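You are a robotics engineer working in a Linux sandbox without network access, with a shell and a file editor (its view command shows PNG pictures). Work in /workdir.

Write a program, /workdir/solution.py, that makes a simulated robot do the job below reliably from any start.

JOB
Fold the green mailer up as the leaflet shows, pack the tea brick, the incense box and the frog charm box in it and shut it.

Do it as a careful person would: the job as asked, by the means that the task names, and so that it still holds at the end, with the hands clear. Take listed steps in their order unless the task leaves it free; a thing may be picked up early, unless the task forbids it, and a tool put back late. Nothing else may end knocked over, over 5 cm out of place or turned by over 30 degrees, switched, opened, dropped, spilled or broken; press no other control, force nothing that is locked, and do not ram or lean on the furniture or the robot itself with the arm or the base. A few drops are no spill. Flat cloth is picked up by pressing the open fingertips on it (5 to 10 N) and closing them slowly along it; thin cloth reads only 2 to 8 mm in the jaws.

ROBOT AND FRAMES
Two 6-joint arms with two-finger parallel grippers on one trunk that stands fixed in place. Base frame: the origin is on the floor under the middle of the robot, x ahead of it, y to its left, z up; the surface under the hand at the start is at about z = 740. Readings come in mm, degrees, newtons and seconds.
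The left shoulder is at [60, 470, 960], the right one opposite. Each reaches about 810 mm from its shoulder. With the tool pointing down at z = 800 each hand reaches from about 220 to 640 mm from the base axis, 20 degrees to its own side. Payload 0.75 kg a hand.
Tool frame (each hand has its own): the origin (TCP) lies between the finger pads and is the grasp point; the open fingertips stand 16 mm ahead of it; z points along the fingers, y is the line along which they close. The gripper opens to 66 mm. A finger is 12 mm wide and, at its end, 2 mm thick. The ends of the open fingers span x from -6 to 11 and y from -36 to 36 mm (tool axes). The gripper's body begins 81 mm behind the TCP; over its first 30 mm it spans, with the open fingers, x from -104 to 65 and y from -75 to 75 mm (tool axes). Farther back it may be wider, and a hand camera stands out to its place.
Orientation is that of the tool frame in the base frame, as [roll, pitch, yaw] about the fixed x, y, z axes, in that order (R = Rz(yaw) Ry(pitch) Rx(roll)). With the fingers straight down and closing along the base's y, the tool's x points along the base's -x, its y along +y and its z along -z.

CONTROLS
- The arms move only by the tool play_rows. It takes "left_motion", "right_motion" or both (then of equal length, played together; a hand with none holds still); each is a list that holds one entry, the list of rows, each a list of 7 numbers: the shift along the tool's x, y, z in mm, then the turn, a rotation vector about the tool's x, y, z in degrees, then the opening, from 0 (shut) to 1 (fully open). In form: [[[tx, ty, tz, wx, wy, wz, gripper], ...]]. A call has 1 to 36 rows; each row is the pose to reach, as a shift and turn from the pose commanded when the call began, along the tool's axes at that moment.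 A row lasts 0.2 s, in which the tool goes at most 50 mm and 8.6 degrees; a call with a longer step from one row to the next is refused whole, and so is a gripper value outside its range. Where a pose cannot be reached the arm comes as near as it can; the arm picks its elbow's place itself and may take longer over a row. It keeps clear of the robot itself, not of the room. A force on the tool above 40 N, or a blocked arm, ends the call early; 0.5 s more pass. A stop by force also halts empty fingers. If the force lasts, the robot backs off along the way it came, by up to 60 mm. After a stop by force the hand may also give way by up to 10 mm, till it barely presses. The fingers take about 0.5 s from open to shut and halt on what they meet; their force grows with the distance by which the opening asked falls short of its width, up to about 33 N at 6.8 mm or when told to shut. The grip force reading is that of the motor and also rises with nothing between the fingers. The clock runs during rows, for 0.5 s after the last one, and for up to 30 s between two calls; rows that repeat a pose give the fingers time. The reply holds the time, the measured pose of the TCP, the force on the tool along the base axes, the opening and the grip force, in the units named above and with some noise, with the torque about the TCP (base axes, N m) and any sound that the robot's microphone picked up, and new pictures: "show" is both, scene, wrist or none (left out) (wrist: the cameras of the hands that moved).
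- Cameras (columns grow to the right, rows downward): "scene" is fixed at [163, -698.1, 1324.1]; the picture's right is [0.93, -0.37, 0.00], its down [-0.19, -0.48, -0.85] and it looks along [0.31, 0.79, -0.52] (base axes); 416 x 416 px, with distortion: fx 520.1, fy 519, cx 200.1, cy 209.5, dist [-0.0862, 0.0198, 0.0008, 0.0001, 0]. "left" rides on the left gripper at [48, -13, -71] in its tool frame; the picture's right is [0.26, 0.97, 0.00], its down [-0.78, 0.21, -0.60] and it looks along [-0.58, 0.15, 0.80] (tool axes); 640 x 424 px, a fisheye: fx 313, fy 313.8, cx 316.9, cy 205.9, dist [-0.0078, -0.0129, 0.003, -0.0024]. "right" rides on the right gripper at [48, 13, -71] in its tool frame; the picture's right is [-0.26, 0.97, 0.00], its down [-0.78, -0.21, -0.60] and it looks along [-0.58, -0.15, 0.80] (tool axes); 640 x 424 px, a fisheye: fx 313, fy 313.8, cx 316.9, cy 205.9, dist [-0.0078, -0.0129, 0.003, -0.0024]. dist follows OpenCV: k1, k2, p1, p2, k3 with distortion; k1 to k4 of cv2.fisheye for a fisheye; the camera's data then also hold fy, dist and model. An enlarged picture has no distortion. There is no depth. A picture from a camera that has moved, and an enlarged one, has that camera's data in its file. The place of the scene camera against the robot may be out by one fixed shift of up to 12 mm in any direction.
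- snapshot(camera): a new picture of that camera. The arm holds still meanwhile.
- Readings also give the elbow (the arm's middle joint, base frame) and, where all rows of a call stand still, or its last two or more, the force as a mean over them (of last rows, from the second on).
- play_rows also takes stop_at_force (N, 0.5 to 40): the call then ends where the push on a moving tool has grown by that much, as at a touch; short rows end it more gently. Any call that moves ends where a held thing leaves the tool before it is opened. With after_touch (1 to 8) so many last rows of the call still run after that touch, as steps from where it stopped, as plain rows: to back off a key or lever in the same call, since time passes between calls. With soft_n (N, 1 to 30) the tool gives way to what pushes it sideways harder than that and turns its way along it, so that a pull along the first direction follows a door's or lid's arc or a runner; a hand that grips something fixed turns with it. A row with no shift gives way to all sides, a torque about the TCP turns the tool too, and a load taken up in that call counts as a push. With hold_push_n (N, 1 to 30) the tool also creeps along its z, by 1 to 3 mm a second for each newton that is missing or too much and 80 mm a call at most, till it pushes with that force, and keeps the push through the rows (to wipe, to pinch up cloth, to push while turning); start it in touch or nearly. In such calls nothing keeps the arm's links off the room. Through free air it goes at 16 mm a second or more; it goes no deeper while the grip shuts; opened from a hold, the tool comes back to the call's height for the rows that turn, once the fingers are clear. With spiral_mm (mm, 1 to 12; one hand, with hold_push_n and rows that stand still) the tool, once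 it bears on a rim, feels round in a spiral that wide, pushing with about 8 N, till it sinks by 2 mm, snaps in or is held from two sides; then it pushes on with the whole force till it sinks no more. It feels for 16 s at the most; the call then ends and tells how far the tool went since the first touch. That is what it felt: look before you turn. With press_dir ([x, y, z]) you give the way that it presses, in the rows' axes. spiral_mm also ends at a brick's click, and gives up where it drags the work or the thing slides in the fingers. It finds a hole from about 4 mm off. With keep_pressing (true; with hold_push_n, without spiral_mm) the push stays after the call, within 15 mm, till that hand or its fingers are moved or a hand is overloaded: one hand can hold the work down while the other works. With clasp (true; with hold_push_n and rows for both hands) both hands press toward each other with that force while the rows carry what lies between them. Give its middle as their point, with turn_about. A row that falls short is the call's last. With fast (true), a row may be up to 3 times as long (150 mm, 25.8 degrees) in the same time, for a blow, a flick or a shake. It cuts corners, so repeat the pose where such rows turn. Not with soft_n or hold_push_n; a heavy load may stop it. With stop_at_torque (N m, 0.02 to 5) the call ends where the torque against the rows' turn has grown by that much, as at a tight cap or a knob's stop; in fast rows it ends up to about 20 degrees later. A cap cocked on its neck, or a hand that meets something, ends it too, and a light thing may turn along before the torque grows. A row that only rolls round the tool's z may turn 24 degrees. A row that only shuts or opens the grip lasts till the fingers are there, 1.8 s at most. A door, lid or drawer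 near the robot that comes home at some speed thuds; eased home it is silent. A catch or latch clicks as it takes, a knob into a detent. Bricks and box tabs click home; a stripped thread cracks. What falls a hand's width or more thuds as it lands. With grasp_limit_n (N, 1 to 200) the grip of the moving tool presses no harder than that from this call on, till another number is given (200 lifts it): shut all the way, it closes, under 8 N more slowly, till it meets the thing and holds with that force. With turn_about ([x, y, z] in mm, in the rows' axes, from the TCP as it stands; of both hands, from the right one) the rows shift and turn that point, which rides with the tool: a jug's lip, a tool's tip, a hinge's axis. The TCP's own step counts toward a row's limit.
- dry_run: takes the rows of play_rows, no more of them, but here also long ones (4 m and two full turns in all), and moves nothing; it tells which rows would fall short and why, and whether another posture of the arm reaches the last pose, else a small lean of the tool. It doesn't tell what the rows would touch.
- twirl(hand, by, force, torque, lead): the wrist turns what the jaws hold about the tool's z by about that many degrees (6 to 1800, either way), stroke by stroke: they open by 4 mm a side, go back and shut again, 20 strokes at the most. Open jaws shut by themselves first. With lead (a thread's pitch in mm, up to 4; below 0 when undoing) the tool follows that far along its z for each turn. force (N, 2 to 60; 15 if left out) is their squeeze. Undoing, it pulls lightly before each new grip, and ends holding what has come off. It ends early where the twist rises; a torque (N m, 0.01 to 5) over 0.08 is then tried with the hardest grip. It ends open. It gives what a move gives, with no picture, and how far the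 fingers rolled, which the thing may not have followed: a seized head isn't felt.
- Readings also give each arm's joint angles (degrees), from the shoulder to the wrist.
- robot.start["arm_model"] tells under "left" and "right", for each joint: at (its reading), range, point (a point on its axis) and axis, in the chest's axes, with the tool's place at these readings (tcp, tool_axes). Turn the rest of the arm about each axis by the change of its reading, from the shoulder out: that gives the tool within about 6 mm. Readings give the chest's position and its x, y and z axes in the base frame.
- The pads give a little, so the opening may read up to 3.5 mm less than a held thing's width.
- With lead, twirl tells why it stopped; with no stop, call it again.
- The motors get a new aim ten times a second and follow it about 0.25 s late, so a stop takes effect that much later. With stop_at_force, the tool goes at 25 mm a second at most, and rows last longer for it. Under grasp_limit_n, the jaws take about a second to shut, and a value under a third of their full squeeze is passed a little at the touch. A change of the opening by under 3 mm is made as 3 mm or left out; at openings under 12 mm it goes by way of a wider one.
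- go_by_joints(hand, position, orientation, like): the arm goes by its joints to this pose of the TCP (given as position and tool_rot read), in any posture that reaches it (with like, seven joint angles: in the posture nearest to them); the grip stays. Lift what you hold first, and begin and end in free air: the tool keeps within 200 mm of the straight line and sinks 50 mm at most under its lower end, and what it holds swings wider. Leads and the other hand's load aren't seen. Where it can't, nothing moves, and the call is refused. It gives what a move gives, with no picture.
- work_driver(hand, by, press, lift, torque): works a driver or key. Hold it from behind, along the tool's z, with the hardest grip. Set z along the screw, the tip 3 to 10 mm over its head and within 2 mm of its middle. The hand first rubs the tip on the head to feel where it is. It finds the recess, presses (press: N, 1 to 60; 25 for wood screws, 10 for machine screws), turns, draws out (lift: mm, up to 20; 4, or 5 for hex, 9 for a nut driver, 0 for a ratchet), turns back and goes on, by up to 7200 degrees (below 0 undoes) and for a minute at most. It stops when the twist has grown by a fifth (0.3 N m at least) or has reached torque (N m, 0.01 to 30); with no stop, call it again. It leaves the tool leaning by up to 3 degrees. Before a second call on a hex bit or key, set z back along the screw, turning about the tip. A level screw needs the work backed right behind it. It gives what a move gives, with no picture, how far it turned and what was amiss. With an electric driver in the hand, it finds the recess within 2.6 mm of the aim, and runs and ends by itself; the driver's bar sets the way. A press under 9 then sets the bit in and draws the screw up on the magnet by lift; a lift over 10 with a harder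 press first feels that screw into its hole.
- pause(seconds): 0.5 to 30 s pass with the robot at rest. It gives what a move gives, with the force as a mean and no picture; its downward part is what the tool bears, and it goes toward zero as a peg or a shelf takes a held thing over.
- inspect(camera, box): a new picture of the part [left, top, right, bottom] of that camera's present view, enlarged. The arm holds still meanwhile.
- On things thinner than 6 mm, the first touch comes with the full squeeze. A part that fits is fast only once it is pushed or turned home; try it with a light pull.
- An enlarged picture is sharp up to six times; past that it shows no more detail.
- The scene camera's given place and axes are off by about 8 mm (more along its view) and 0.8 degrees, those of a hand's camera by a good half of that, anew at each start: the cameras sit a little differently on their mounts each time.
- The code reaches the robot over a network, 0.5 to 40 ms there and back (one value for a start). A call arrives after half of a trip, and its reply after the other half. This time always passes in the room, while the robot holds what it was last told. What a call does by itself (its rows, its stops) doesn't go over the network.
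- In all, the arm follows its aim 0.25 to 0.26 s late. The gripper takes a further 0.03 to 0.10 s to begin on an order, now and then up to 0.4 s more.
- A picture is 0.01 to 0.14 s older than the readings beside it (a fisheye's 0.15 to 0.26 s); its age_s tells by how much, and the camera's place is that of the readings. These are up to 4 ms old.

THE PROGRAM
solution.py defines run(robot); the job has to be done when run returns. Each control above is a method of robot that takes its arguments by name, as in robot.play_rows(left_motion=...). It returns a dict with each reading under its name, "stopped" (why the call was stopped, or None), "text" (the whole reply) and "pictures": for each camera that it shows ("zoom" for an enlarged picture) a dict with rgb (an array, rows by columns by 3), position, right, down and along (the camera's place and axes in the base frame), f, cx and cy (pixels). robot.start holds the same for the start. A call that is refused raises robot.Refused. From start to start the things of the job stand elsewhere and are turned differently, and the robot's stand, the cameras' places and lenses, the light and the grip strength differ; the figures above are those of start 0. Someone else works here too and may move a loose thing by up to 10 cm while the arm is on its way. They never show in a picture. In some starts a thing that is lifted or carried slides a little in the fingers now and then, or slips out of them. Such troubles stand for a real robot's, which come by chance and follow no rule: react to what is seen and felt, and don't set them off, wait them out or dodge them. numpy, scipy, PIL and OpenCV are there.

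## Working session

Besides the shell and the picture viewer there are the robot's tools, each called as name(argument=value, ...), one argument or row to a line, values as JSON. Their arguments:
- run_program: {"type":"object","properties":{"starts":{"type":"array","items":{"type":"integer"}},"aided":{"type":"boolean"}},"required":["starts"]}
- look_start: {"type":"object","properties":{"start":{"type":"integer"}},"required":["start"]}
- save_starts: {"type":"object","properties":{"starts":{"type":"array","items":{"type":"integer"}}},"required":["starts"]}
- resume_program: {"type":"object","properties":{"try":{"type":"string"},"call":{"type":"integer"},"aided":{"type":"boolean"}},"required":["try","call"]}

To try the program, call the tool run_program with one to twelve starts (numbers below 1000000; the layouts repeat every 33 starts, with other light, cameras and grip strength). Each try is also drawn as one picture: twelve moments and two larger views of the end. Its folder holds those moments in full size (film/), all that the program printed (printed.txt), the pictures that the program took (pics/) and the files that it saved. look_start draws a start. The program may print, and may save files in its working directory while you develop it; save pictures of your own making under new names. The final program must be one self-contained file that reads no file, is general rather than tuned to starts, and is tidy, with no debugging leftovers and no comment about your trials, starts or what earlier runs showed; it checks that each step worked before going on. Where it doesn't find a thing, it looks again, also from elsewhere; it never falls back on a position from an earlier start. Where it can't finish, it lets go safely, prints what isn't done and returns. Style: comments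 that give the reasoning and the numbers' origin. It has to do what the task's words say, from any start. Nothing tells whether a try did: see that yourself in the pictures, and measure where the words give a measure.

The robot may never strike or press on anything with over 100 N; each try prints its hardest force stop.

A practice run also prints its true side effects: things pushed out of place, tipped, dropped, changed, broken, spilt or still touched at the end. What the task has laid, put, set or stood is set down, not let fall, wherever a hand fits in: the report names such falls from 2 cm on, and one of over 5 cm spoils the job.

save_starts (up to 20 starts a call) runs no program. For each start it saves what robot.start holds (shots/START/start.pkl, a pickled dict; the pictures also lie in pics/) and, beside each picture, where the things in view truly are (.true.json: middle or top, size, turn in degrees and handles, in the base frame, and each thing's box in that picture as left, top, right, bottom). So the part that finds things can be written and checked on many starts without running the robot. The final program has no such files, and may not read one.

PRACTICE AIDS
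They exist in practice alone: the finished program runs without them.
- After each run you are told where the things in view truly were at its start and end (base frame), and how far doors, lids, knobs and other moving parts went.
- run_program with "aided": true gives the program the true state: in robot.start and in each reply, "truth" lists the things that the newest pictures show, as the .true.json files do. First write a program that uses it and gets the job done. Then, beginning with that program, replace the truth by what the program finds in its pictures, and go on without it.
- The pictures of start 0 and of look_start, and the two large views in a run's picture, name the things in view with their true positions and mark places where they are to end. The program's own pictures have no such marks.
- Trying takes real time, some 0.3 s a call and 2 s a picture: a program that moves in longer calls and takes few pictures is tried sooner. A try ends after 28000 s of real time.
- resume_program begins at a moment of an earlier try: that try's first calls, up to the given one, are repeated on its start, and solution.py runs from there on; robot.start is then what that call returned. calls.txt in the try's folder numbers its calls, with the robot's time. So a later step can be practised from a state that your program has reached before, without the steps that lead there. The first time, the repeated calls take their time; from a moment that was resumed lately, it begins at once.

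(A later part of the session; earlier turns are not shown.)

View /workdir/tmp/s.png

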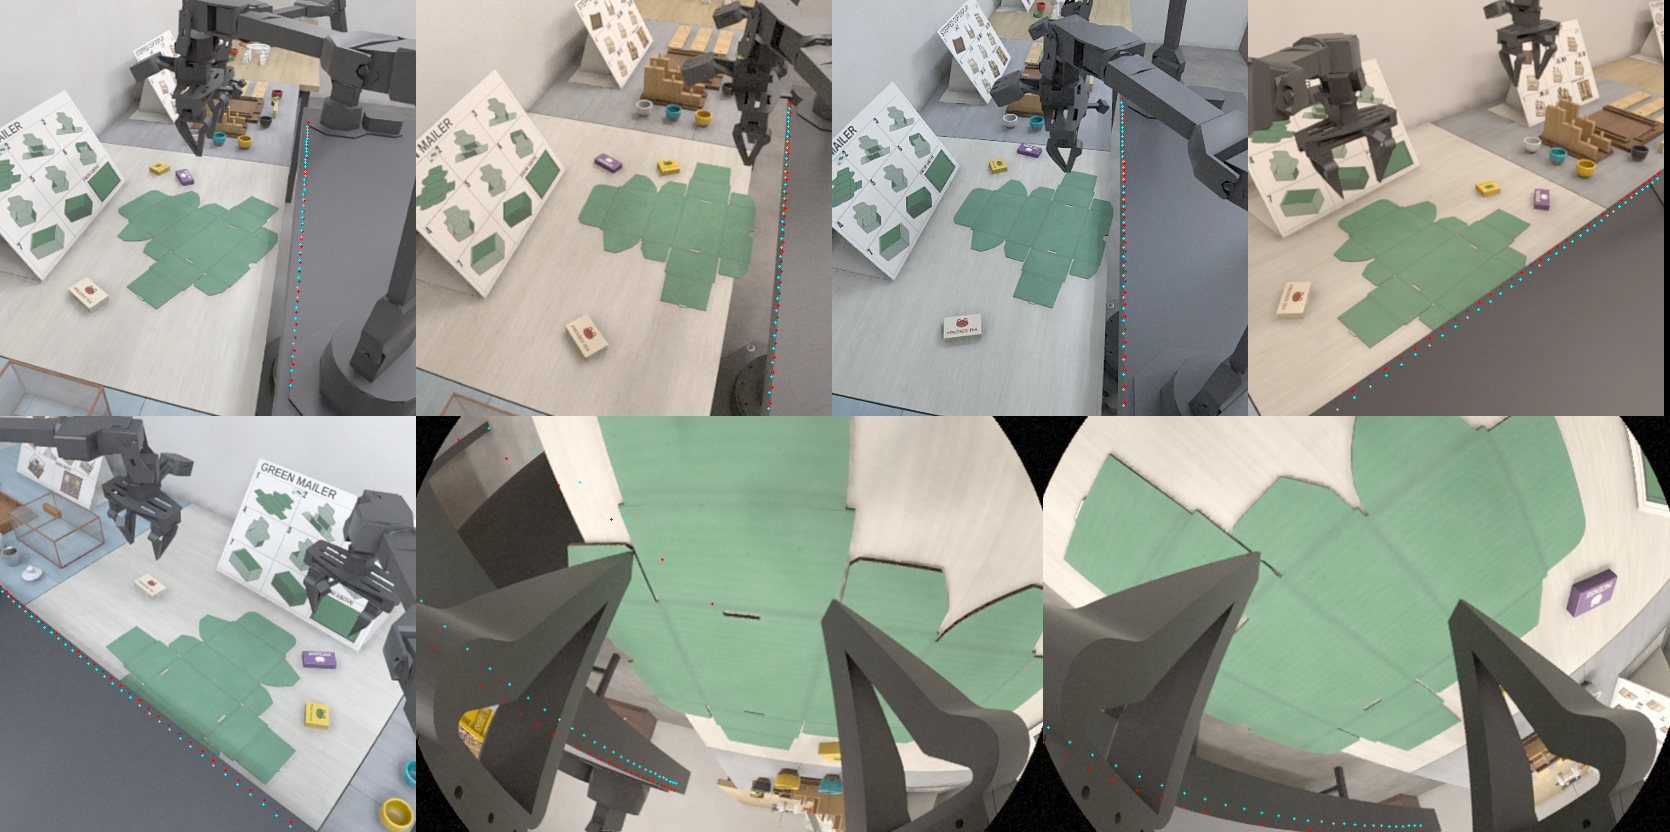

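```bash
cd /workdir; ls dev runs | head -80; wc -l dev/*.py
```

```text
dev:
base.py
clear.py
ctl.py
e1.py
e2.py
e3.py
e4.py
e5.py
e6.py
e7.py
env.py
kin.py
mk.sh
model.py
sheet.py
v.sh

runs:
003_start2
004_start9
005_start14
006_start14
006_start9
007_start14
008_start14
009_start14
010_start14
011_start14
   89 dev/base.py
   16 dev/clear.py
  141 dev/ctl.py
   15 dev/e1.py
   18 dev/e2.py
   19 dev/e3.py
   19 dev/e4.py
   16 dev/e5.py
   14 dev/e6.py
   15 dev/e7.py
   15 dev/env.py
   32 dev/kin.py
   45 dev/model.py
   12 dev/sheet.py
  466 total
```

```bash
cd /workdir/dev; cat base.py model.py kin.py
```

```text
import numpy as np, pickle, cv2
from scipy.spatial.transform import Rotation as Rot
from PIL import Image
np.set_printoptions(precision=1, suppress=True, linewidth=200)
DOWN=np.diag([-1.,1.,-1.])
def rv(v): return Rot.from_rotvec(np.radians(np.asarray(v,float))).as_matrix()
def vr(R): return np.degrees(Rot.from_matrix(R).as_rotvec())
def rx(a): return rv([a,0,0])
def ry(a): return rv([0,a,0])
def rz(a): return rv([0,0,a])
def eul(e): return Rot.from_euler('xyz',e,degrees=True).as_matrix()
def V(*a): return np.array(a,float)
HANDS=('left','right')
class Rig:
    def __init__(s,robot,state=None):
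        s.r=robot; s.last=robot.start; s.log=[]; s.n=0
        s.cmd={h:[np.array(s.last[h+'_position'],float),eul(s.last[h+'_tool_rot']),s.last[h+'_finger_gap']/66] for h in HANDS}
        s.T={}
        s.rec('start',robot.start)
    def rec(s,tag,r):
        d={k:v for k,v in r.items()}
        d['tag']=tag; d['cmd']={h:[np.array(c[0]),np.array(c[1]),c[2]] for h,c in s.cmd.items()}
        if 'left_position' in r: s.last=r
        d['last']={k:v for k,v in s.last.items() if k not in('pictures','truth','text')}
        s.log.append(d)
        for t in r.get('truth') or []: s.T[t['name'].replace('green mailer ','')]=t
    def save(s): pickle.dump(s.log,open('log.pkl','wb'))
    def pos(s,h): return np.array(s.last[h+'_position'],float)
    def rot(s,h): return eul(s.last[h+'_tool_rot'])
    def force(s,h): return np.array(s.last[h+'_wrist_force'],float)
    def play(s,paths,tag='',**kw):
        n=max(len(p) for p in paths.values())
        paths={h:list(p)+[p[-1]]*(n-len(p)) for h,p in paths.items()}
        for i in range(0,n,36):
            a={}
            for h,path in paths.items():
                p0,R0,g0=s.cmd[h]
                a[h+'_motion']=[[[*map(float,R0.T@(p-p0)),*map(float,vr(R0.T@R)),float(np.clip(g,0,1))] for p,R,g in path[i:i+36]]]
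            k=dict(kw)
            if i+36<n: k.pop('show',None)
            r=s.r.play_rows(**a,**k); s.n+=1
            for h,path in paths.items(): s.cmd[h]=list(path[min(i+36,n)-1])
            s.rec(tag,r)
            if r['stopped']:
                print('STOP',tag,r['stopped'])
                for h in paths: s.cmd[h][0]=s.pos(h); s.cmd[h][1]=s.rot(h)
                return r
        return r
    def line(s,h,way,v=25,w=6):
        out=[]; p0,R0,g0=s.cmd[h]
        for p,R,g in way:
            p=p0 if p is None else np.asarray(p,float); R=R0 if R is None else R; g=g0 if g is None else g
            d=vr(R0.T@R); n=int(max(1,np.ceil(np.linalg.norm(p-p0)/v),np.ceil(np.linalg.norm(d)/w)))
            out+=[(p0+(p-p0)*k/n,R0@rv(d*k/n),g0+(g-g0)*k/n) for k in range(1,n+1)]
            p0,R0,g0=p,R,g
        return out
    def go(s,left=None,right=None,v=25,w=6,tag='',**kw):
        paths={}
        for h,x in (('left',left),('right',right)):
            if x is None: continue
            if isinstance(x,tuple): x=[x]
            paths[h]=s.line(h,x,v,w)
        return s.play(paths,tag,**kw)
    def snap(s,c,tag=''):
        r=s.r.snapshot(camera=c); s.n+=1; s.rec(tag,r); return r['pictures'][c]
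    def zoom(s,c,box,tag=''):
        r=s.r.inspect(camera=c,box=[int(b) for b in box]); s.n+=1; s.rec(tag,r); return r['pictures']['zoom']
    def err(s,h):
        return np.r_[s.pos(h)-s.cmd[h][0], vr(s.rot(h)@s.cmd[h][1].T)]
    def mailer(s):
        t=s.T['green mailer']; c=np.array(t['centre'],float); c[2]=740
        return c,rz(t['yaw']+90)
def project(pic,P):
    P=np.atleast_2d(P); d=P-pic['position']
    x,y,z=d@pic['right'],d@pic['down'],d@pic['along']
    f=pic['f']; fy=pic.get('fy',f); k=pic.get('dist'); m=pic.get('model')
    if m=='fisheye':
        r=np.hypot(x,y)+1e-9; t=np.arctan2(r,z); td=t*(1+k[0]*t**2+k[1]*t**4+k[2]*t**6+k[3]*t**8)
        u,v=x/r*td,y/r*td
    else:
        u,v=x/z,y/z
        if m=='radial':
            r2=u*u+v*v; s=1+k[0]*r2+k[1]*r2**2+k[4]*r2**3
            u,v=u*s+2*k[2]*u*v+k[3]*(r2+2*u*u), v*s+k[2]*(r2+2*v*v)+2*k[3]*u*v
    return np.c_[f*u+pic['cx'],fy*v+pic['cy']]
def zoom_at(g,P,mm,tag=''):
    sc=g.r.start['pictures'].get('scene') if not hasattr(g,'scene') else g.scene
    uv=project(sc,P)[0]; r=mm*sc['f']/np.linalg.norm(P-sc['position'])
    return g.zoom('scene',[max(0,uv[0]-r),max(0,uv[1]-r),min(416,uv[0]+r),min(416,uv[1]+r)],tag)
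from scipy.optimize import least_squares
HALF=[(277.7,51.1),(274.6,61.4),(266.3,69.6),(255.8,72.8),(216.6,72.8),(216.5,78.1),(209.7,78.3),(189.2,135.8),(162,135.8),(138.9,115.7),(126.6,99.5),(121.3,85.1),(120.3,78),None,
 (118,86),(116,86.2),(114.6,106.7),(99.8,132.1),(58,132.1),(54.1,128.2),None,(52,132),(52,156.8),(48,156.8),(45,228.1),(10,228.1),None,(-10,228.1),(-45,228.1),(-48,156.8),(-52,156.8),(-52,132),None,
 (-54.1,128.2),(-58,132.1),(-99.8,132.1),(-114.6,106.7),(-116,86.2),(-117.8,86.1),(-117.8,10.8)]
def outline_samples(step=3.0):
    segs=[((277.7,0),(277.7,51.1))]+[(a,b) for a,b in zip(HALF,HALF[1:]) if a and b]
    P=[];N=[]
    for a,b in segs:
        a=np.array(a);b=np.array(b);L=np.linalg.norm(b-a)
        if L<6: continue
        t=(b-a)/L; n=np.array([t[1],-t[0]])
        for s in np.linspace(2,L-2,max(1,int(L/step))):
            for m in(1,-1): P.append([*(a+t*s)*[1,m],3]); N.append([*(n*[1,m]),0])
    return np.array(P),np.array(N)
def greenness(rgb):
    f=cv2.GaussianBlur(rgb.astype(np.float32),(0,0),0.7)+6
    return 2*f[...,1]/(f[...,0]+f[...,2])-1
def sample(img,uv):
    return cv2.remap(img,uv[...,0].astype(np.float32),uv[...,1].astype(np.float32),cv2.INTER_LINEAR,borderValue=-1)
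def moved(pic,x):
    R=rv(x[3:6]); q=dict(pic); q['position']=pic['position']+x[:3]
    for k in('right','down','along'): q[k]=R@pic[k]
    return q
def fit_cam(pic,c,M,x0=None,spans=(40,25,15,8,5,3,3),extra=None):
    P,N=outline_samples(); P=P@M.T+c; N=N@M.T
    G=greenness(pic['rgb']); B=cv2.GaussianBlur(pic['rgb'].astype(np.float32).mean(2),(0,0),0.7)
    lv=np.median(G[G>0.25]); bg=np.median(B[G>0.25]); x=np.zeros(6) if x0 is None else x0
    for sp in spans:
        q=moved(pic,x); uv=project(q,P); t=project(q,P+np.cross(N,[0,0,1]))-uv; n=np.c_[t[:,1],-t[:,0]]
        n*=np.sign(((project(q,P+N)-uv)*n).sum(1))[:,None]; n/=np.linalg.norm(n,axis=1)[:,None]
        s=np.arange(-sp-3,sp+3.1,0.5); L=uv[:,None]+n[:,None]*s[None,:,None]
        g=sample(G,L); b=sample(B,L)
        cross=(g[:,6:-7]>lv/2)&(g[:,7:-6]<=lv/2)&(g[:,:-13]>lv*0.7)&(g[:,13:]<lv*0.3)&(b[:,13:]>0.55*bg)
        cost=np.where(cross,np.abs(s[6:-7]),1e9); k=cost.argmin(1); ok=cost.min(1)<1e8
        i=np.arange(len(k)); a0=g[i,k+6]; a1=g[i,k+7]; d=s[k+6]+0.5*(a0-lv/2)/np.maximum(a0-a1,1e-6)
        tgt=(uv+n*d[:,None])[ok]
        f=lambda x: np.r_[((project(moved(pic,x),P[ok])-tgt)*n[ok]).sum(1),x[:3]/30,x[3:]/8]
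        r=least_squares(f,x,loss='soft_l1' if sp>8 else 'cauchy',f_scale=max(0.7,sp/6)); x=r.x
    J=r.jac; sd=np.sqrt(np.diag(np.linalg.inv(J.T@J)))
    return x,ok.sum(),np.median(np.abs(r.fun[:-6])),sd
def draw(pic,P,col=(255,0,0),im=None):
    im=pic['rgb'].copy() if im is None else im
    for u,v in project(pic,P):
        if 0<=u<im.shape[1] and 0<=v<im.shape[0]: cv2.circle(im,(int(round(u)),int(round(v))),1,col,-1)
    return im
JIDX=[0,1,3,4,5,6]
def skew(a): return np.array([[0,-a[2],a[1]],[a[2],0,-a[0]],[-a[1],a[0],0]])
class Kin:
    def __init__(s,start,h):
        m=start['arm_model'][h]; C=np.array(start['chest axes'],float).T; c=np.array(start['chest position'],float)
        C=np.eye(3); c=V(0,0,960)
        s.at=np.array(m['at'])[JIDX]; s.ax=np.array(m['axis'])[JIDX]@C.T; s.ax/=np.linalg.norm(s.ax,axis=1)[:,None]
        s.pt=np.array(m['point'])[JIDX]@C.T+c; s.rng=np.array(m['range'])[JIDX]
        s.p0=C@np.array(m['tcp'])+c; s.R0=Rot.from_matrix(C@np.array(m['tool_axes']).T).as_matrix()
        s.K=[skew(a) for a in s.ax]; s.K2=[k@k for k in s.K]
    def chain(s,q):
        R=np.eye(3); t=np.zeros(3); A=[];P=[]
        for j in range(6):
            A.append(R@s.ax[j]); P.append(R@s.pt[j]+t)
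            a=np.radians(q[j]-s.at[j]); Q=np.eye(3)+np.sin(a)*s.K[j]+(1-np.cos(a))*s.K2[j]
            t=t+R@(s.pt[j]-Q@s.pt[j]); R=R@Q
        return R@s.p0+t,R@s.R0,np.array(A),np.array(P)
    def fk(s,q): return s.chain(q)[:2]
    def jac(s,q):
        p,R,A,P=s.chain(q); return np.vstack([np.cross(A,p-P).T*np.pi/180,A.T])
    def ik(s,p,R,q,it=40):
        q=np.array(q,float)
        for _ in range(it):
            pc,Rc,A,P=s.chain(q); e=np.r_[p-pc,3*vr(R@Rc.T)]
            if np.abs(e).max()<0.02: break
            J=np.vstack([np.cross(A,pc-P).T*np.pi/180,3*A.T])
            d=np.linalg.solve(J.T@J+0.02*np.eye(6),J.T@e); q=np.clip(q+d/max(1,np.abs(d).max()/20),s.rng[:,0],s.rng[:,1])
        return q,np.abs(e).max()
def joints(r,h): return np.array(r[h+'_joint angles'],float)[JIDX]
def tool(az,tilt,roll=0):
    """fingers point to azimuth az, tilt degrees off straight down; roll 0: they close sideways, fisheye underneath"""
    return rz(az)@ry(-tilt)@DOWN@rz(roll)
```

```bash
cd /workdir/dev; cat clear.py ctl.py e7.py env.py mk.sh v.sh sheet.py
```

```text
from scipy.spatial import cKDTree
def _box(x0,x1,y0,y1,z0,z1,s=9):
    g=[np.linspace(a,b,max(2,int((b-a)/s)+1)) for a,b in((x0,x1),(y0,y1),(z0,z1))]
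    P=np.stack(np.meshgrid(*g,indexing='ij'),-1).reshape(-1,3)
    return P[((P==[x0,y0,z0])|(P==[x1,y1,z1])).any(1)]
_BODY=np.vstack([_box(-30,30,-79,79,-98,-72),_box(-42,35,-36,36,-135,-72),_box(-118,-75,-23,23,-130,-97),_box(-85,-40,-20,20,-136,-110),_box(-30,30,-30,30,-230,-135)])
_F=[(16,.5,6.5,1.5),(10,-2.5,8,4.5),(4,-6,11,8),(-5,-10,14,12),(-14,-14.5,16,16.5),(-22,-18,18,19.5),(-29,-22,21,23),(-41,-27,28,26),(-50,-31,32,27),(-62,-23,24,31),(-71,-23,24,31)]
_FING=np.array([(x,y,z) for z,a,b,t in _F for x in np.linspace(a,b,4) for y in np.linspace(0,t,3)])
def hand_points(h,g):
    s=1 if h=='left' else -1; F=_FING+[0,33*g,0]
    return np.vstack([F,F*[1,-1,1],_BODY,_box(35,63,-13*s-11,-13*s+11,-92,-70)])
def hand_gap(poses):
    P=[hand_points(h,g)@R.T+p for h,(p,R,g) in poses.items()]
    return cKDTree(P[0]).query(P[1],distance_upper_bound=80)[0].min()
def deck_gap(P):
    d=np.maximum(np.c_[P[:,0]-175,np.maximum(P[:,2]-855,815-P[:,2])],0); return np.hypot(*d.T).min()
CAL={(14,'left'):[0.34,-0.36,0.06,-0.16,3.36,-0.49,-3.27,2.28,2.46,-0.1,0.18,0.01,13.3,0.7,-0.22],
(14,'right'):[-0.32,-0.35,0,1.47,2.6,-0.27,-0.42,-4.35,3.55,-0.24,-0.28,0.03,8.63,-1.41,-1.05],
(9,'left'):[-0.1,-0.25,0.26,0.51,2.31,0.07,3.72,-2.47,2.93,-0.14,-0.2,0.01,9.02,1.71,-0.16],
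(9,'right'):[-0.34,-0.09,-0.27,0.88,1.25,-0.06,1.93,0.67,-2.28,-0.79,-0.28,0,0.78,-0.01,-1.29]}
class Arm:
    def __init__(s,start,h,cal):
        s.h=h; s.K=Kin(start,h); s.cal=np.array(cal,float); s.read(start)
        s.qc=s.q.copy(); s.cmd=s.K.fk(s.q); s.grip=start[h+'_finger_gap']/66; s.dir=np.zeros(6); s.qd=s.q.copy(); s.push=np.zeros(3)
    def read(s,r):
        h=s.h
        if h+'_position' not in r: return
        s.q=joints(r,h); s.F=np.array(r[h+'_wrist_force']); s.gap=r[h+'_finger_gap']
    def pose(s,q=None):
        p,R=s.K.fk((s.q if q is None else q)+s.cal[:6]); return p+s.cal[12:15],R
    def solve(s,p,R,seed):
        q,e=s.K.ik(p-s.cal[12:15],R,seed+s.cal[:6]); return q-s.cal[:6],e
    def lead(s,q,d):
        P=s.K.chain(q)[3]; reach=np.linalg.norm((P[4]-P[1])[:2]); up=-0.0056*reach
        return V(.15,-up/2,.38,.15,.25,.18)*d+V(0,up/2,-.2,0,0,0)+s.K.jac(q)[:3].T@s.push*(.18/np.pi)/V(2.5,3.4,4,1.3,1.4,.5)
    def camera(s,pic,q=None):
        q=s.q if q is None else q
        p,R=s.K.fk(q); pt,Rt=s.pose(q); o=dict(pic); dR=Rt@rv(s.cal[9:12])@R.T
        o['position']=pt+Rt@(R.T@(pic['position']-p)+s.cal[6:9])
        for k in('right','down','along'): o[k]=dR@pic[k]
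        return o
class Bot:
    def __init__(s,robot,start_no,state=None):
        s.r=robot; s.A={h:Arm(robot.start,h,CAL[start_no,h]) for h in HANDS}; s.log=[]; s.T={}; s.n=0; s.last=robot.start; s.k=0
        if state:
            s.__dict__.update({k:v for k,v in state.items() if k!='A'})
            for h in HANDS: s.A[h].__dict__.update(state['A'][h])
        else: s.scene={k:v for k,v in robot.start['pictures']['scene'].items() if k!='rgb'}
        s.rec('start',robot.start)
    def mark(s,name):
        st={'A':{h:{k:v for k,v in a.__dict__.items() if k!='K'} for h,a in s.A.items()},'T':s.T,'n':s.n,'scene':s.scene,'k':s.k}
        pickle.dump(st,open(f'state_{name}.pkl','wb')); print('MARK',name,s.n)
    def rec(s,tag,r):
        for a in s.A.values(): a.read(r)
        if 'left_position' in r: s.last=r
        d=dict(r); d['tag']=tag; d['n']=s.n; d['arm']={h:dict(q=a.q,qc=a.qc,qd=a.qd,pose=a.pose(),gap=a.gap) for h,a in s.A.items()}
        s.log.append(d)
        for t in r.get('truth') or []: s.T[t['name'].replace('green mailer ','')]=dict(t,n=s.n)
    def call(s,name,tag='',**kw):
        r=getattr(s.r,name)(**kw); s.n+=1; s.rec(tag,r); return r
    def save(s): pickle.dump(s.log,open('log.pkl','wb'))
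    def frame(s):
        t=s.T['green mailer']; s.c=V(*t['centre'][:2],740); s.M=rz(t['yaw']+90)
    def joint_to(s,h,q):
        a=s.A[h]; p,R=a.K.fk(q)
        r=s.call('go_by_joints',hand=h,position=list(map(float,p)),orientation=list(map(float,Rot.from_matrix(R).as_euler('xyz',degrees=True))),like=list(map(float,np.insert(q,2,0))))
        a.qc=np.array(q); a.cmd=(p,R); a.qd=a.q.copy()
    def play(s,Q,tag='',**kw):
        """Q: hand -> list of (desired joints, grip)"""
        n=max(map(len,Q.values())); C={}
        for h,path in Q.items():
            a=s.A[h]; path=list(path)+[path[-1]]*(n-len(path)); C[h]=[]; ref=a.qd.copy()
            for q,g in path:
                m=np.abs(q-ref)>0.08; a.dir[m]=np.sign(q-ref)[m]; ref[m]=q[m]
                C[h].append((q+a.lead(q,a.dir),g))
            a.qd=np.array(path[-1][0])
        gp=dk=99
        for i in range(n):
            S={h:(*a.pose(Q[h][min(i,len(Q[h])-1)][0] if h in Q else a.qd),C[h][i][1] if h in C else a.grip) for h,a in s.A.items()}
            gp=min(gp,hand_gap(S)); dk=min(dk,*[deck_gap(hand_points(h,g)@R.T+p) for h,(p,R,g) in S.items()])
        if gp<15 or dk<10: print('CLOSE',tag,s.n,'hands %.0f deck %.0f'%(gp,dk))
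        if gp<6: raise RuntimeError('hands would meet')
        rows={h:[] for h in C}; prev={h:s.A[h].qc for h in C}
        for i in range(n):
            k=1
            for h in C:
                (p0,R0),(p1,R1)=s.A[h].K.fk(prev[h]),s.A[h].K.fk(C[h][i][0])
                k=max(k,int(np.ceil(max(np.linalg.norm(p1-p0)/45,np.linalg.norm(vr(R0.T@R1))/8))))
            for h in C:
                rows[h]+=[(prev[h]+(C[h][i][0]-prev[h])*j/k,C[h][i][1]) for j in range(1,k+1)]; prev[h]=C[h][i][0]
        n=len(next(iter(rows.values())))
        for i in range(0,n,36):
            args={}
            for h,path in rows.items():
                a=s.A[h]; p0,R0=a.cmd; out=[]
                for q,g in path[i:i+36]:
                    p,R=a.K.fk(q); out.append([*map(float,R0.T@(p-p0)),*map(float,vr(R0.T@R)),float(np.clip(g,0,1))])
                args[h+'_motion']=[out]; a.cmd=(p,R); a.qc=q; a.grip=g
            r=s.call('play_rows',tag,**args,**kw)
            odd=[l for l in r['text'].split('\n') if not l.startswith(('left_','right_','chest','time')) and 'joints allow' not in l and l.strip()]
            if odd: print('!',tag,s.n,str(odd)[:330])
            if r['stopped'] or 'short' in r['text']: s.look('ERR'); raise RuntimeError(str(r['stopped']))
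        return r
    def plan(s,h,way,v=15,w=5):
        """way: (tip point, R, grip) in the mailer frame; the tip is the middle between the finger ends"""
        a=s.A[h]; q=a.qd.copy(); p0,R0=a.pose(q); p0=p0+16*R0[:,2]; g0=a.grip; out=[]
        for p,R,g in way:
            p=p0 if p is None else s.c+s.M@np.asarray(p,float); R=R0 if R is None else s.M@R; g=g0 if g is None else g
            d=vr(R0.T@R); n=int(max(1,np.ceil(np.linalg.norm(p-p0)/v),np.ceil(np.linalg.norm(d)/w)))
            for k in range(1,n+1):
                Rk=R0@rv(d*k/n); q,e=a.solve(p0+(p-p0)*k/n-16*Rk[:,2],Rk,q)
                if e>1: raise RuntimeError(f'{h} cannot reach {s.M.T@(p-s.c)} q={q} e={e}')
                out.append((q,g0+(g-g0)*k/n))
            p0,R0,g0=p,R,g
        return out
    def go(s,left=None,right=None,v=15,w=5,tag='',**kw):
        Q={h:s.plan(h,[x] if isinstance(x,tuple) else x,v,w) for h,x in(('left',left),('right',right)) if x is not None}
        return s.play(Q,tag,**kw)
    def swing(s,left=None,right=None,tag=''):
        """joint-space move to a pose"""
        Q={}
        for h,x in(('left',left),('right',right)):
            if x is None: continue
            a=s.A[h]; p,R,g=x; R=s.M@R; p=s.c+s.M@np.asarray(p,float)-16*R[:,2]; best=None
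            for seed in [a.qd]+[V(*a.qd[:3],0,60,r) for r in(-120,0,120)]:
                q,e=a.solve(p,R,seed); cost=e*100+np.abs(q[3:]).sum()*.2+(q[4]<0)*50
                if best is None or cost<best[0]: best=(cost,q,e)
            _,q,e=best
            if e>1: raise RuntimeError(f'{h} cannot reach {x[0]} {q}')
            n=int(np.ceil(np.abs((q-a.qd)*[2,2,1.5,1,1,1]).max()/6))+1
            Q[h]=[(a.qd+(q-a.qd)*k/n,g) for k in range(1,n+1)]
        return s.play(Q,tag)
    def press(s,h,F):
        a=s.A[h]; F0=a.push.copy()
        for k in(.5,1): a.push=F0+(s.M@np.asarray(F,float)-F0)*k; s.play({h:[(a.qd,a.grip)]},'press')
    def tip(s,h):
        p,R=s.A[h].pose(); return s.M.T@(p+16*R[:,2]-s.c)
    def angles(s):
        ab=lambda n:''.join(w[0] for w in n.split())
        return ' '.join(f"{ab(n)}={t['now']:.0f}" for n,t in sorted(s.T.items()) if 'now' in t and t['n']>=s.n-3 and abs(t['now'])>0.6)
    def look(s,tag='',at=(40,0,40),mm=210,cams=()):
        P=s.c+s.M@V(*at); sc=s.scene; uv=project(sc,P)[0]; r=mm*sc['f']/np.linalg.norm(P-sc['position'])
        out=s.call('inspect',tag,camera='scene',box=[int(x) for x in(max(0,uv[0]-r),max(0,uv[1]-r),min(416,uv[0]+r),min(416,uv[1]+r))])
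        s.k+=1; Image.fromarray(out['pictures']['zoom']['rgb']).save(f'v{s.k:02d}_{tag}.png')
        for c in cams: Image.fromarray(s.call('snapshot',tag,camera=c)['pictures'][c]['rgb']).save(f'v{s.k:02d}_{tag}_{c}.png')
        m=s.T['green mailer']; print(tag,'L',s.tip('left'),s.A['left'].F,'R',s.tip('right'),'m',np.array(m['centre']),m['yaw'],m['tilt'],'|',s.angles())
    def home(s):
        for h in HANDS: s.joint_to(h,s.A[h].q)
        s.frame()
def shut(p,R,g=0): return (np.asarray(p,float)-3.5*R[:,0],R,g)
def finger(p,R,side,g=1):
    """middle-of-tips point for which the finger on tool side (+1/-1 along y) has its end at p"""
    return (np.asarray(p,float)-R[:,1]*side*33*g-3.5*R[:,0],R,g)
def about(pose,point,axis,a):
    p,R,g=pose; Q=rv(np.array(axis,float)*a); return (Q@(p-np.array(point))+point,Q@R,g)
def shift(pose,d): return (pose[0]+np.array(d,float),pose[1],pose[2])
def lower(p,R,g=1): return finger(p,R,-1 if R[2,1]>0 else 1,g)
def run(robot):
    b=Bot(robot,14)
    try:
        b.home(); at=(80,40,60)
        Rh=tool(90,25,0); Rs=tool(-90,25,90)
        b.swing(left=lower((172,146,60),Rs),right=shut((0,-70,60),Rh,1))
        b.go(left=lower((172,144,12),Rs),right=shut((0,-70,12),Rh,1),v=8)
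        b.go(left=lower((172,142,3),Rs),right=shut((0,-70,5),Rh,1),v=3); b.press('right',(0,0,-15)); b.look('down',cams=['left','right'],at=at)
        P=lower((172,131.5,2.5),Rs); b.go(left=P,v=2); b.look('in',at=at)
        H=((50.5,0,1.5),(0,-1,0))
        for a0,a1 in((0,8),(8,20),(20,40)):
            b.go(left=[about(P,*H,a) for a in np.arange(a0+2,a1+1,2)]); b.look(f'a{a1}',at=at,cams=['right'] if a1==20 else [])
        b.go(left=shift(about(P,*H,40),(0,30,0)),v=4); b.look('free',at=at)
        b.call('pause',seconds=10); b.look('wait',at=at); b.mark('a')
    finally: b.save()
import sys; sys.path.insert(0,'/workdir/dev')
for _f in('base','model','kin'): exec(open(f'/workdir/dev/{_f}.py').read())
def load(run): return pickle.load(open(f'/workdir/runs/{run}/log.pkl','rb'))
def scatter(panels,cols,out='/workdir/tmp/s.png',size=260):
    ims=[]
    for title,series in panels:
        im=np.full((size,size,3),255,np.uint8); X=np.concatenate([s[0] for s in series]); Y=np.concatenate([s[1] for s in series])
        x0,x1,y0,y1=X.min(),X.max()+1e-9,Y.min(),Y.max()+1e-9
        f=lambda x,y:(int(10+(size-20)*(x-x0)/(x1-x0)),int(size-22-(size-44)*(y-y0)/(y1-y0)))
        cv2.line(im,f(x0,0),f(x1,0),(200,200,200)); cv2.line(im,f(0,y0),f(0,y1),(200,200,200))
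        for s,c in zip(series,[(255,0,0),(0,150,0),(0,0,255),(200,150,0),(0,0,0),(200,0,200)]*3):
            for x,y in zip(*s): cv2.circle(im,f(x,y),2,c,-1)
        cv2.putText(im,f'{title} y {y0:.2f}..{y1:.2f}',(3,13),0,.42,(0,0,0)); cv2.putText(im,f'x {x0:.2f}..{x1:.2f}',(3,size-5),0,.42,(0,0,0)); cv2.rectangle(im,(0,0),(size-1,size-1),(0,0,0)); ims.append(im)
    while len(ims)%cols: ims.append(ims[0]*0)
    Image.fromarray(np.vstack([np.hstack(ims[i:i+cols]) for i in range(0,len(ims),cols)])).save(out)
#!/bin/bash
cd /workdir/dev; cat base.py "$@" > ../solution.py; python3 -m py_compile ../solution.py
#!/bin/bash
# v.sh cols width pattern : sheet of the newest run's saved views
d=$(ls -d /workdir/runs/* | tail -1); [ -n "$RUN" ] && d=$(ls -d /workdir/runs/$RUN*|tail -1); cols=$1; w=$2; shift 2
f=""; for p in "$@"; do f="$f $(ls $d/$p)"; done
python3 /workdir/dev/sheet.py $cols $w $f
import sys,glob,os
from PIL import Image,ImageDraw
def sheet(files,out,cols=3,w=None):
    ims=[Image.open(f).convert('RGB') for f in files]
    if w: ims=[i.resize((w,int(i.size[1]*w/i.size[0])),Image.LANCZOS) for i in ims]
    cw=max(i.size[0] for i in ims); ch=max(i.size[1] for i in ims)
    S=Image.new('RGB',(cw*cols,ch*((len(ims)+cols-1)//cols)))
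    for k,(im,f) in enumerate(zip(ims,files)):
        S.paste(im,((k%cols)*cw,(k//cols)*ch)); ImageDraw.Draw(S).text(((k%cols)*cw+3,(k//cols)*ch+3),os.path.basename(f),fill=(255,255,0))
    S.save(out)
if __name__=='__main__':
    cols=int(sys.argv[1]); w=int(sys.argv[2]); sheet(sys.argv[3:],'/workdir/tmp/s.png',cols,w or None)
```

View /workdir/start0/pics/000_scene.png

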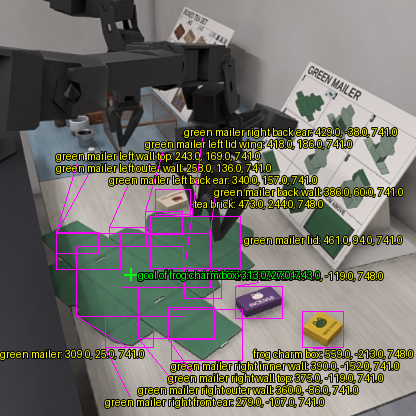

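```bash
cd /workdir; ls runs/011_start14 runs/011_start14/* | head -60; python3 - <<'E'
import json,pickle
s=pickle.load(open('shots/14/start.pkl','rb'))
print(s.keys())
import glob
print(glob.glob('shots/14/*'),glob.glob('shots/14/pics/*'))
t=json.load(open(glob.glob('shots/14/pics/*scene*.true.json')[0]))
for x in t if isinstance(t,list) else t.get('things',t): print(x)
E
```

```text
runs/011_start14/calls.txt
runs/011_start14/film.png
runs/011_start14/log.pkl
runs/011_start14/printed.txt
runs/011_start14/solution.py
runs/011_start14/v01_down.png
runs/011_start14/v01_down_left.png
runs/011_start14/v01_down_right.png
runs/011_start14/v02_in.png
runs/011_start14/v03_a8.png
runs/011_start14/v04_a20.png
runs/011_start14/v04_a20_right.png
runs/011_start14/v05_ERR.png

runs/011_start14:
calls.txt
film
film.png
log.pkl
pics
printed.txt
solution.py
v01_down.png
v01_down_left.png
v01_down_right.png
v02_in.png
v03_a8.png
v04_a20.png
v04_a20_right.png
v05_ERR.png

runs/011_start14/film:
00_0s.png
01_0s.png
02_9s.png
03_9s.png
04_9s.png
05_15s.png
06_15s.png
07_21s.png
08_21s.png
09_21s.png
10_23s.png
11_23s.png

runs/011_start14/pics:
000_left.json
000_left.png
000_right.json
000_right.png
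000_scene.json
000_scene.png
011_zoom.json
011_zoom.png
012_left.json
012_left.png
013_right.json
013_right.png
015_zoom.json
015_zoom.png
dict_keys(['stopped', 'text', 'time', 'left_position', 'left_tool_rot', 'left_wrist_force', 'left_ft_torque', 'left_finger_gap', 'left_finger_force', 'left_joint angles', 'left_elbow', 'right_position', 'right_tool_rot', 'right_wrist_force', 'right_ft_torque', 'right_finger_gap', 'right_finger_force', 'right_joint angles', 'right_elbow', 'chest position', 'chest axes', 'pictures', 'arm_model'])
['shots/14/start.pkl', 'shots/14/pics'] ['shots/14/pics/000_scene.png', 'shots/14/pics/000_left.json', 'shots/14/pics/000_left.png', 'shots/14/pics/000_scene.json', 'shots/14/pics/000_scene.true.json', 'shots/14/pics/000_right.true.json', 'shots/14/pics/000_right.png', 'shots/14/pics/000_left.true.json', 'shots/14/pics/000_right.json']
{'name': 'green mailer', 'centre': [336.0, 28.0, 741.0], 'size': [176.0, 101.0, 3.0], 'yaw': -83.0, 'tilt': 0, 'foot_top_z': [740.0, 743.0], 'box': [135, 208, 212, 272]}
{'name': 'tea brick', 'centre': [613.0, 257.0, 748.0], 'size': [75.0, 46.0, 17.0], 'yaw': -56.0, 'tilt': 0, 'foot_top_z': [740.0, 757.0], 'box': [177, 128, 204, 145]}
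{'name': 'green mailer inside', 'top': [340.0, 29.0, 743.0], 'size': [132.0, 74.0], 'yaw': -83.0}
{'name': 'incense box', 'centre': [611.0, -247.0, 748.0], 'size': [70.0, 36.0, 16.0], 'yaw': 165.0, 'tilt': 0, 'foot_top_z': [740.0, 756.0], 'box': [323, 226, 342, 248]}
{'name': 'frog charm box', 'centre': [409.0, -309.0, 748.0], 'size': [48.0, 44.0, 17.0], 'yaw': 163.0, 'tilt': 0, 'foot_top_z': [740.0, 757.0]}
{'name': 'green mailer left outer wall', 'centre': [320.0, 149.0, 741.0], 'moves': 'turns', 'axis': [0.99, 0.13, 0.0], 'pivot': [325.0, 116.0, 741.0], 'now': -0.0, 'shut_open': [90.0, 0.0], 'box': [116, 195, 160, 233]}
{'name': 'green mailer left wall top', 'centre': [316.0, 186.0, 741.0], 'moves': 'turns', 'axis': [0.99, 0.13, 0.0], 'pivot': [316.0, 182.0, 741.0], 'now': -0.0, 'shut_open': [90.0, 0.0], 'box': [115, 195, 142, 219]}
{'name': 'green mailer left back ear', 'centre': [404.0, 145.0, 741.0], 'handles': [[398.0, 161.0, 741.0]], 'moves': 'turns', 'axis': [0.99, 0.13, 0.0], 'pivot': [409.0, 123.0, 741.0], 'now': 0.0, 'shut_open': [90.0, 0.0], 'box': [151, 188, 177, 208]}
{'name': 'green mailer left inner wall', 'centre': [311.0, 221.0, 741.0], 'handles': [[308.0, 246.0, 741.0]], 'moves': 'turns', 'axis': [0.99, 0.13, 0.0], 'pivot': [315.0, 189.0, 741.0], 'now': -0.0, 'shut_open': [90.0, 0.0], 'box': [100, 184, 140, 217]}
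{'name': 'green mailer left front ear', 'centre': [240.0, 124.0, 741.0], 'handles': [[242.0, 140.0, 741.0]], 'moves': 'turns', 'axis': [0.99, 0.13, 0.0], 'pivot': [241.0, 101.0, 741.0], 'now': -0.0, 'shut_open': [90.0, 0.0], 'box': [109, 226, 135, 252]}
{'name': 'green mailer back wall', 'centre': [420.0, 39.0, 741.0], 'moves': 'turns', 'axis': [0.13, -0.99, 0.0], 'pivot': [386.0, 35.0, 741.0], 'now': -0.0, 'shut_open': [90.0, 0.0], 'box': [162, 193, 228, 242]}
{'name': 'green mailer front wall', 'centre': [253.0, 17.0, 741.0], 'moves': 'turns', 'axis': [-0.13, 0.99, 0.0], 'pivot': [286.0, 22.0, 741.0], 'now': 0.0, 'shut_open': [90.0, 0.0], 'box': [117, 234, 187, 292]}
{'name': 'green mailer left lid wing', 'centre': [487.0, 150.0, 741.0], 'handles': [[493.0, 177.0, 741.0]], 'moves': 'turns', 'axis': [0.99, 0.13, 0.0], 'pivot': [490.0, 126.0, 741.0], 'now': 0.0, 'shut_open': [90.0, 0.0], 'box': [174, 169, 200, 194]}
{'name': 'green mailer right inner wall', 'centre': [361.0, -165.0, 741.0], 'handles': [[364.0, -190.0, 741.0]], 'moves': 'turns', 'axis': [-0.99, -0.13, 0.0], 'pivot': [357.0, -133.0, 741.0], 'now': -0.0, 'shut_open': [90.0, 0.0], 'box': [212, 261, 257, 304]}
{'name': 'green mailer right wall top', 'centre': [357.0, -129.0, 741.0], 'moves': 'turns', 'axis': [-0.99, -0.13, 0.0], 'pivot': [356.0, -126.0, 741.0], 'now': -0.0, 'shut_open': [90.0, 0.0], 'box': [211, 259, 236, 289]}
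{'name': 'green mailer lid', 'centre': [501.0, 50.0, 741.0], 'moves': 'turns', 'axis': [0.13, -0.99, 0.0], 'pivot': [453.0, 43.0, 741.0], 'now': -0.0, 'shut_open': [90.0, 0.0], 'box': [180, 172, 241, 224]}
```

```bash
cd /workdir/dev; python3 - <<'E'
import re
s=open('ctl.py').read()
s=s.replace("""        s.q=joints(r,h); s.F=""","""        q=joints(r,h); p,R=s.K.fk(q); J=s.K.jac(q); e=np.r_[np.array(r[h+'_position'])-p,vr(eul(r[h+'_tool_rot'])@R.T)]
        W=V(10,10,10,20,20,20); s.q=q+np.linalg.lstsq(np.vstack([J*W[:,None],30*np.eye(6)]),np.r_[e*W,np.zeros(6)],rcond=None)[0]; s.res=e
        s.F=""")
s=s.replace("""        t=s.T['green mailer']; s.c=V(*t['centre'][:2],740); s.M=rz(t['yaw']+90)""","""        t=s.T['green mailer']; A=[(0,0)]; B=[t['centre'][:2]]
        for n,xy in(('front wall',(-50.5,0)),('back wall',(50.5,0)),('left outer wall',(0,88.3)),('right outer wall',(0,-88.3))):
            if n in s.T and s.T[n]['n']==t['n']: A.append(xy); B.append(s.T[n]['pivot'][:2])
        A=np.array(A,float);B=np.array(B,float)
        x=least_squares(lambda x:np.r_[(A@rz(x[2])[:2,:2].T+x[:2]-B).ravel(),(x[2]-t['yaw']-90+180)%360-180],[*B[0],t['yaw']+90]).x
        s.c=V(x[0],x[1],740); s.M=rz(x[2]); s.yaw=x[2]""")
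s=s.replace("from scipy","from scipy")
s=s.replace("""    def tip(s,h):""","""    def rest(s,h):
        a=s.A[h]; a.qd=a.q.copy(); a.dir[:]=0; a.push=np.zeros(3); s.play({h:[(a.qd,a.grip)]},'rest')
    def here(s,h):
        return s.tip(h),s.M.T@s.A[h].pose()[1],s.A[h].grip
    def miss(s,h):
        a=s.A[h]; p,R=a.pose(); pd,Rd=a.pose(a.qd); return s.M.T@(p+16*R[:,2]-pd-16*Rd[:,2])
    def tip(s,h):""")
s=s.replace("""print(tag,'L',s.tip('left'),s.A['left'].F,'R',s.tip('right'),'m',np.array(m['centre']),m['yaw'],m['tilt'],'|',s.angles())""","""print(tag,'L',s.miss('left'),s.A['left'].F.round(),'R',s.miss('right'),s.A['right'].F.round(),'m',*[int(x) for x in(*m['centre'],m['yaw']+90,m['tilt'])],'|',s.angles())""")
s=s.replace("CAL={","from scipy.optimize import least_squares\nCAL={")
open('ctl.py','w').write(s)
E
cat > e8.py <<'E'
def run(robot):
    b=Bot(robot,14)
    try:
        b.home(); at=(80,40,60)
        Rh=tool(70,30,0); Rs=tool(-90,10,90)
        b.swing(left=lower((175,141,60),Rs),right=shut((20,-50,60),Rh,0))
        print(b.A['left'].q,b.A['left'].res,b.A['right'].q)
        b.go(left=lower((175,140.5,12),Rs),right=shut((20,-50,12),Rh,0),v=8); b.look('hover',at=at)
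        b.go(left=lower((175,140.5,-2),Rs),right=shut((20,-50,3),Rh,0),v=3); b.press('right',(0,0,-15)); b.look('down',at=at)
        b.rest('left'); p,R,g=b.here('left'); print('tip',p-lower((0,0,0),Rs)[0])
        b.go(left=[(None,None,.9),(None,None,.8),(None,None,.7),(None,None,.7)]); b.look('in',at=at,cams=['left'])
        H=((0,77.1,1.5),(1,0,0)); d=lower((0,0,0),Rs,.7)[0]; e=p-d
        arc=lambda a,e=e:(about((e,Rs,.7),*H,a)[0]+d,Rs,.7)
        for a0,a1 in((0,10),(10,30),(30,60)):
            b.go(left=[arc(a) for a in np.arange(a0+2.5,a1+1,2.5)]); b.look(f'a{a1}',at=at)
        b.go(left=arc(60,e+[0,20,0]),v=4); b.look('free',at=at)
        b.call('pause',seconds=20); b.look('wait',at=at); b.mark('a')
    finally: b.save()
E
./mk.sh kin.py clear.py ctl.py e8.py
```

```text
(no output)
```

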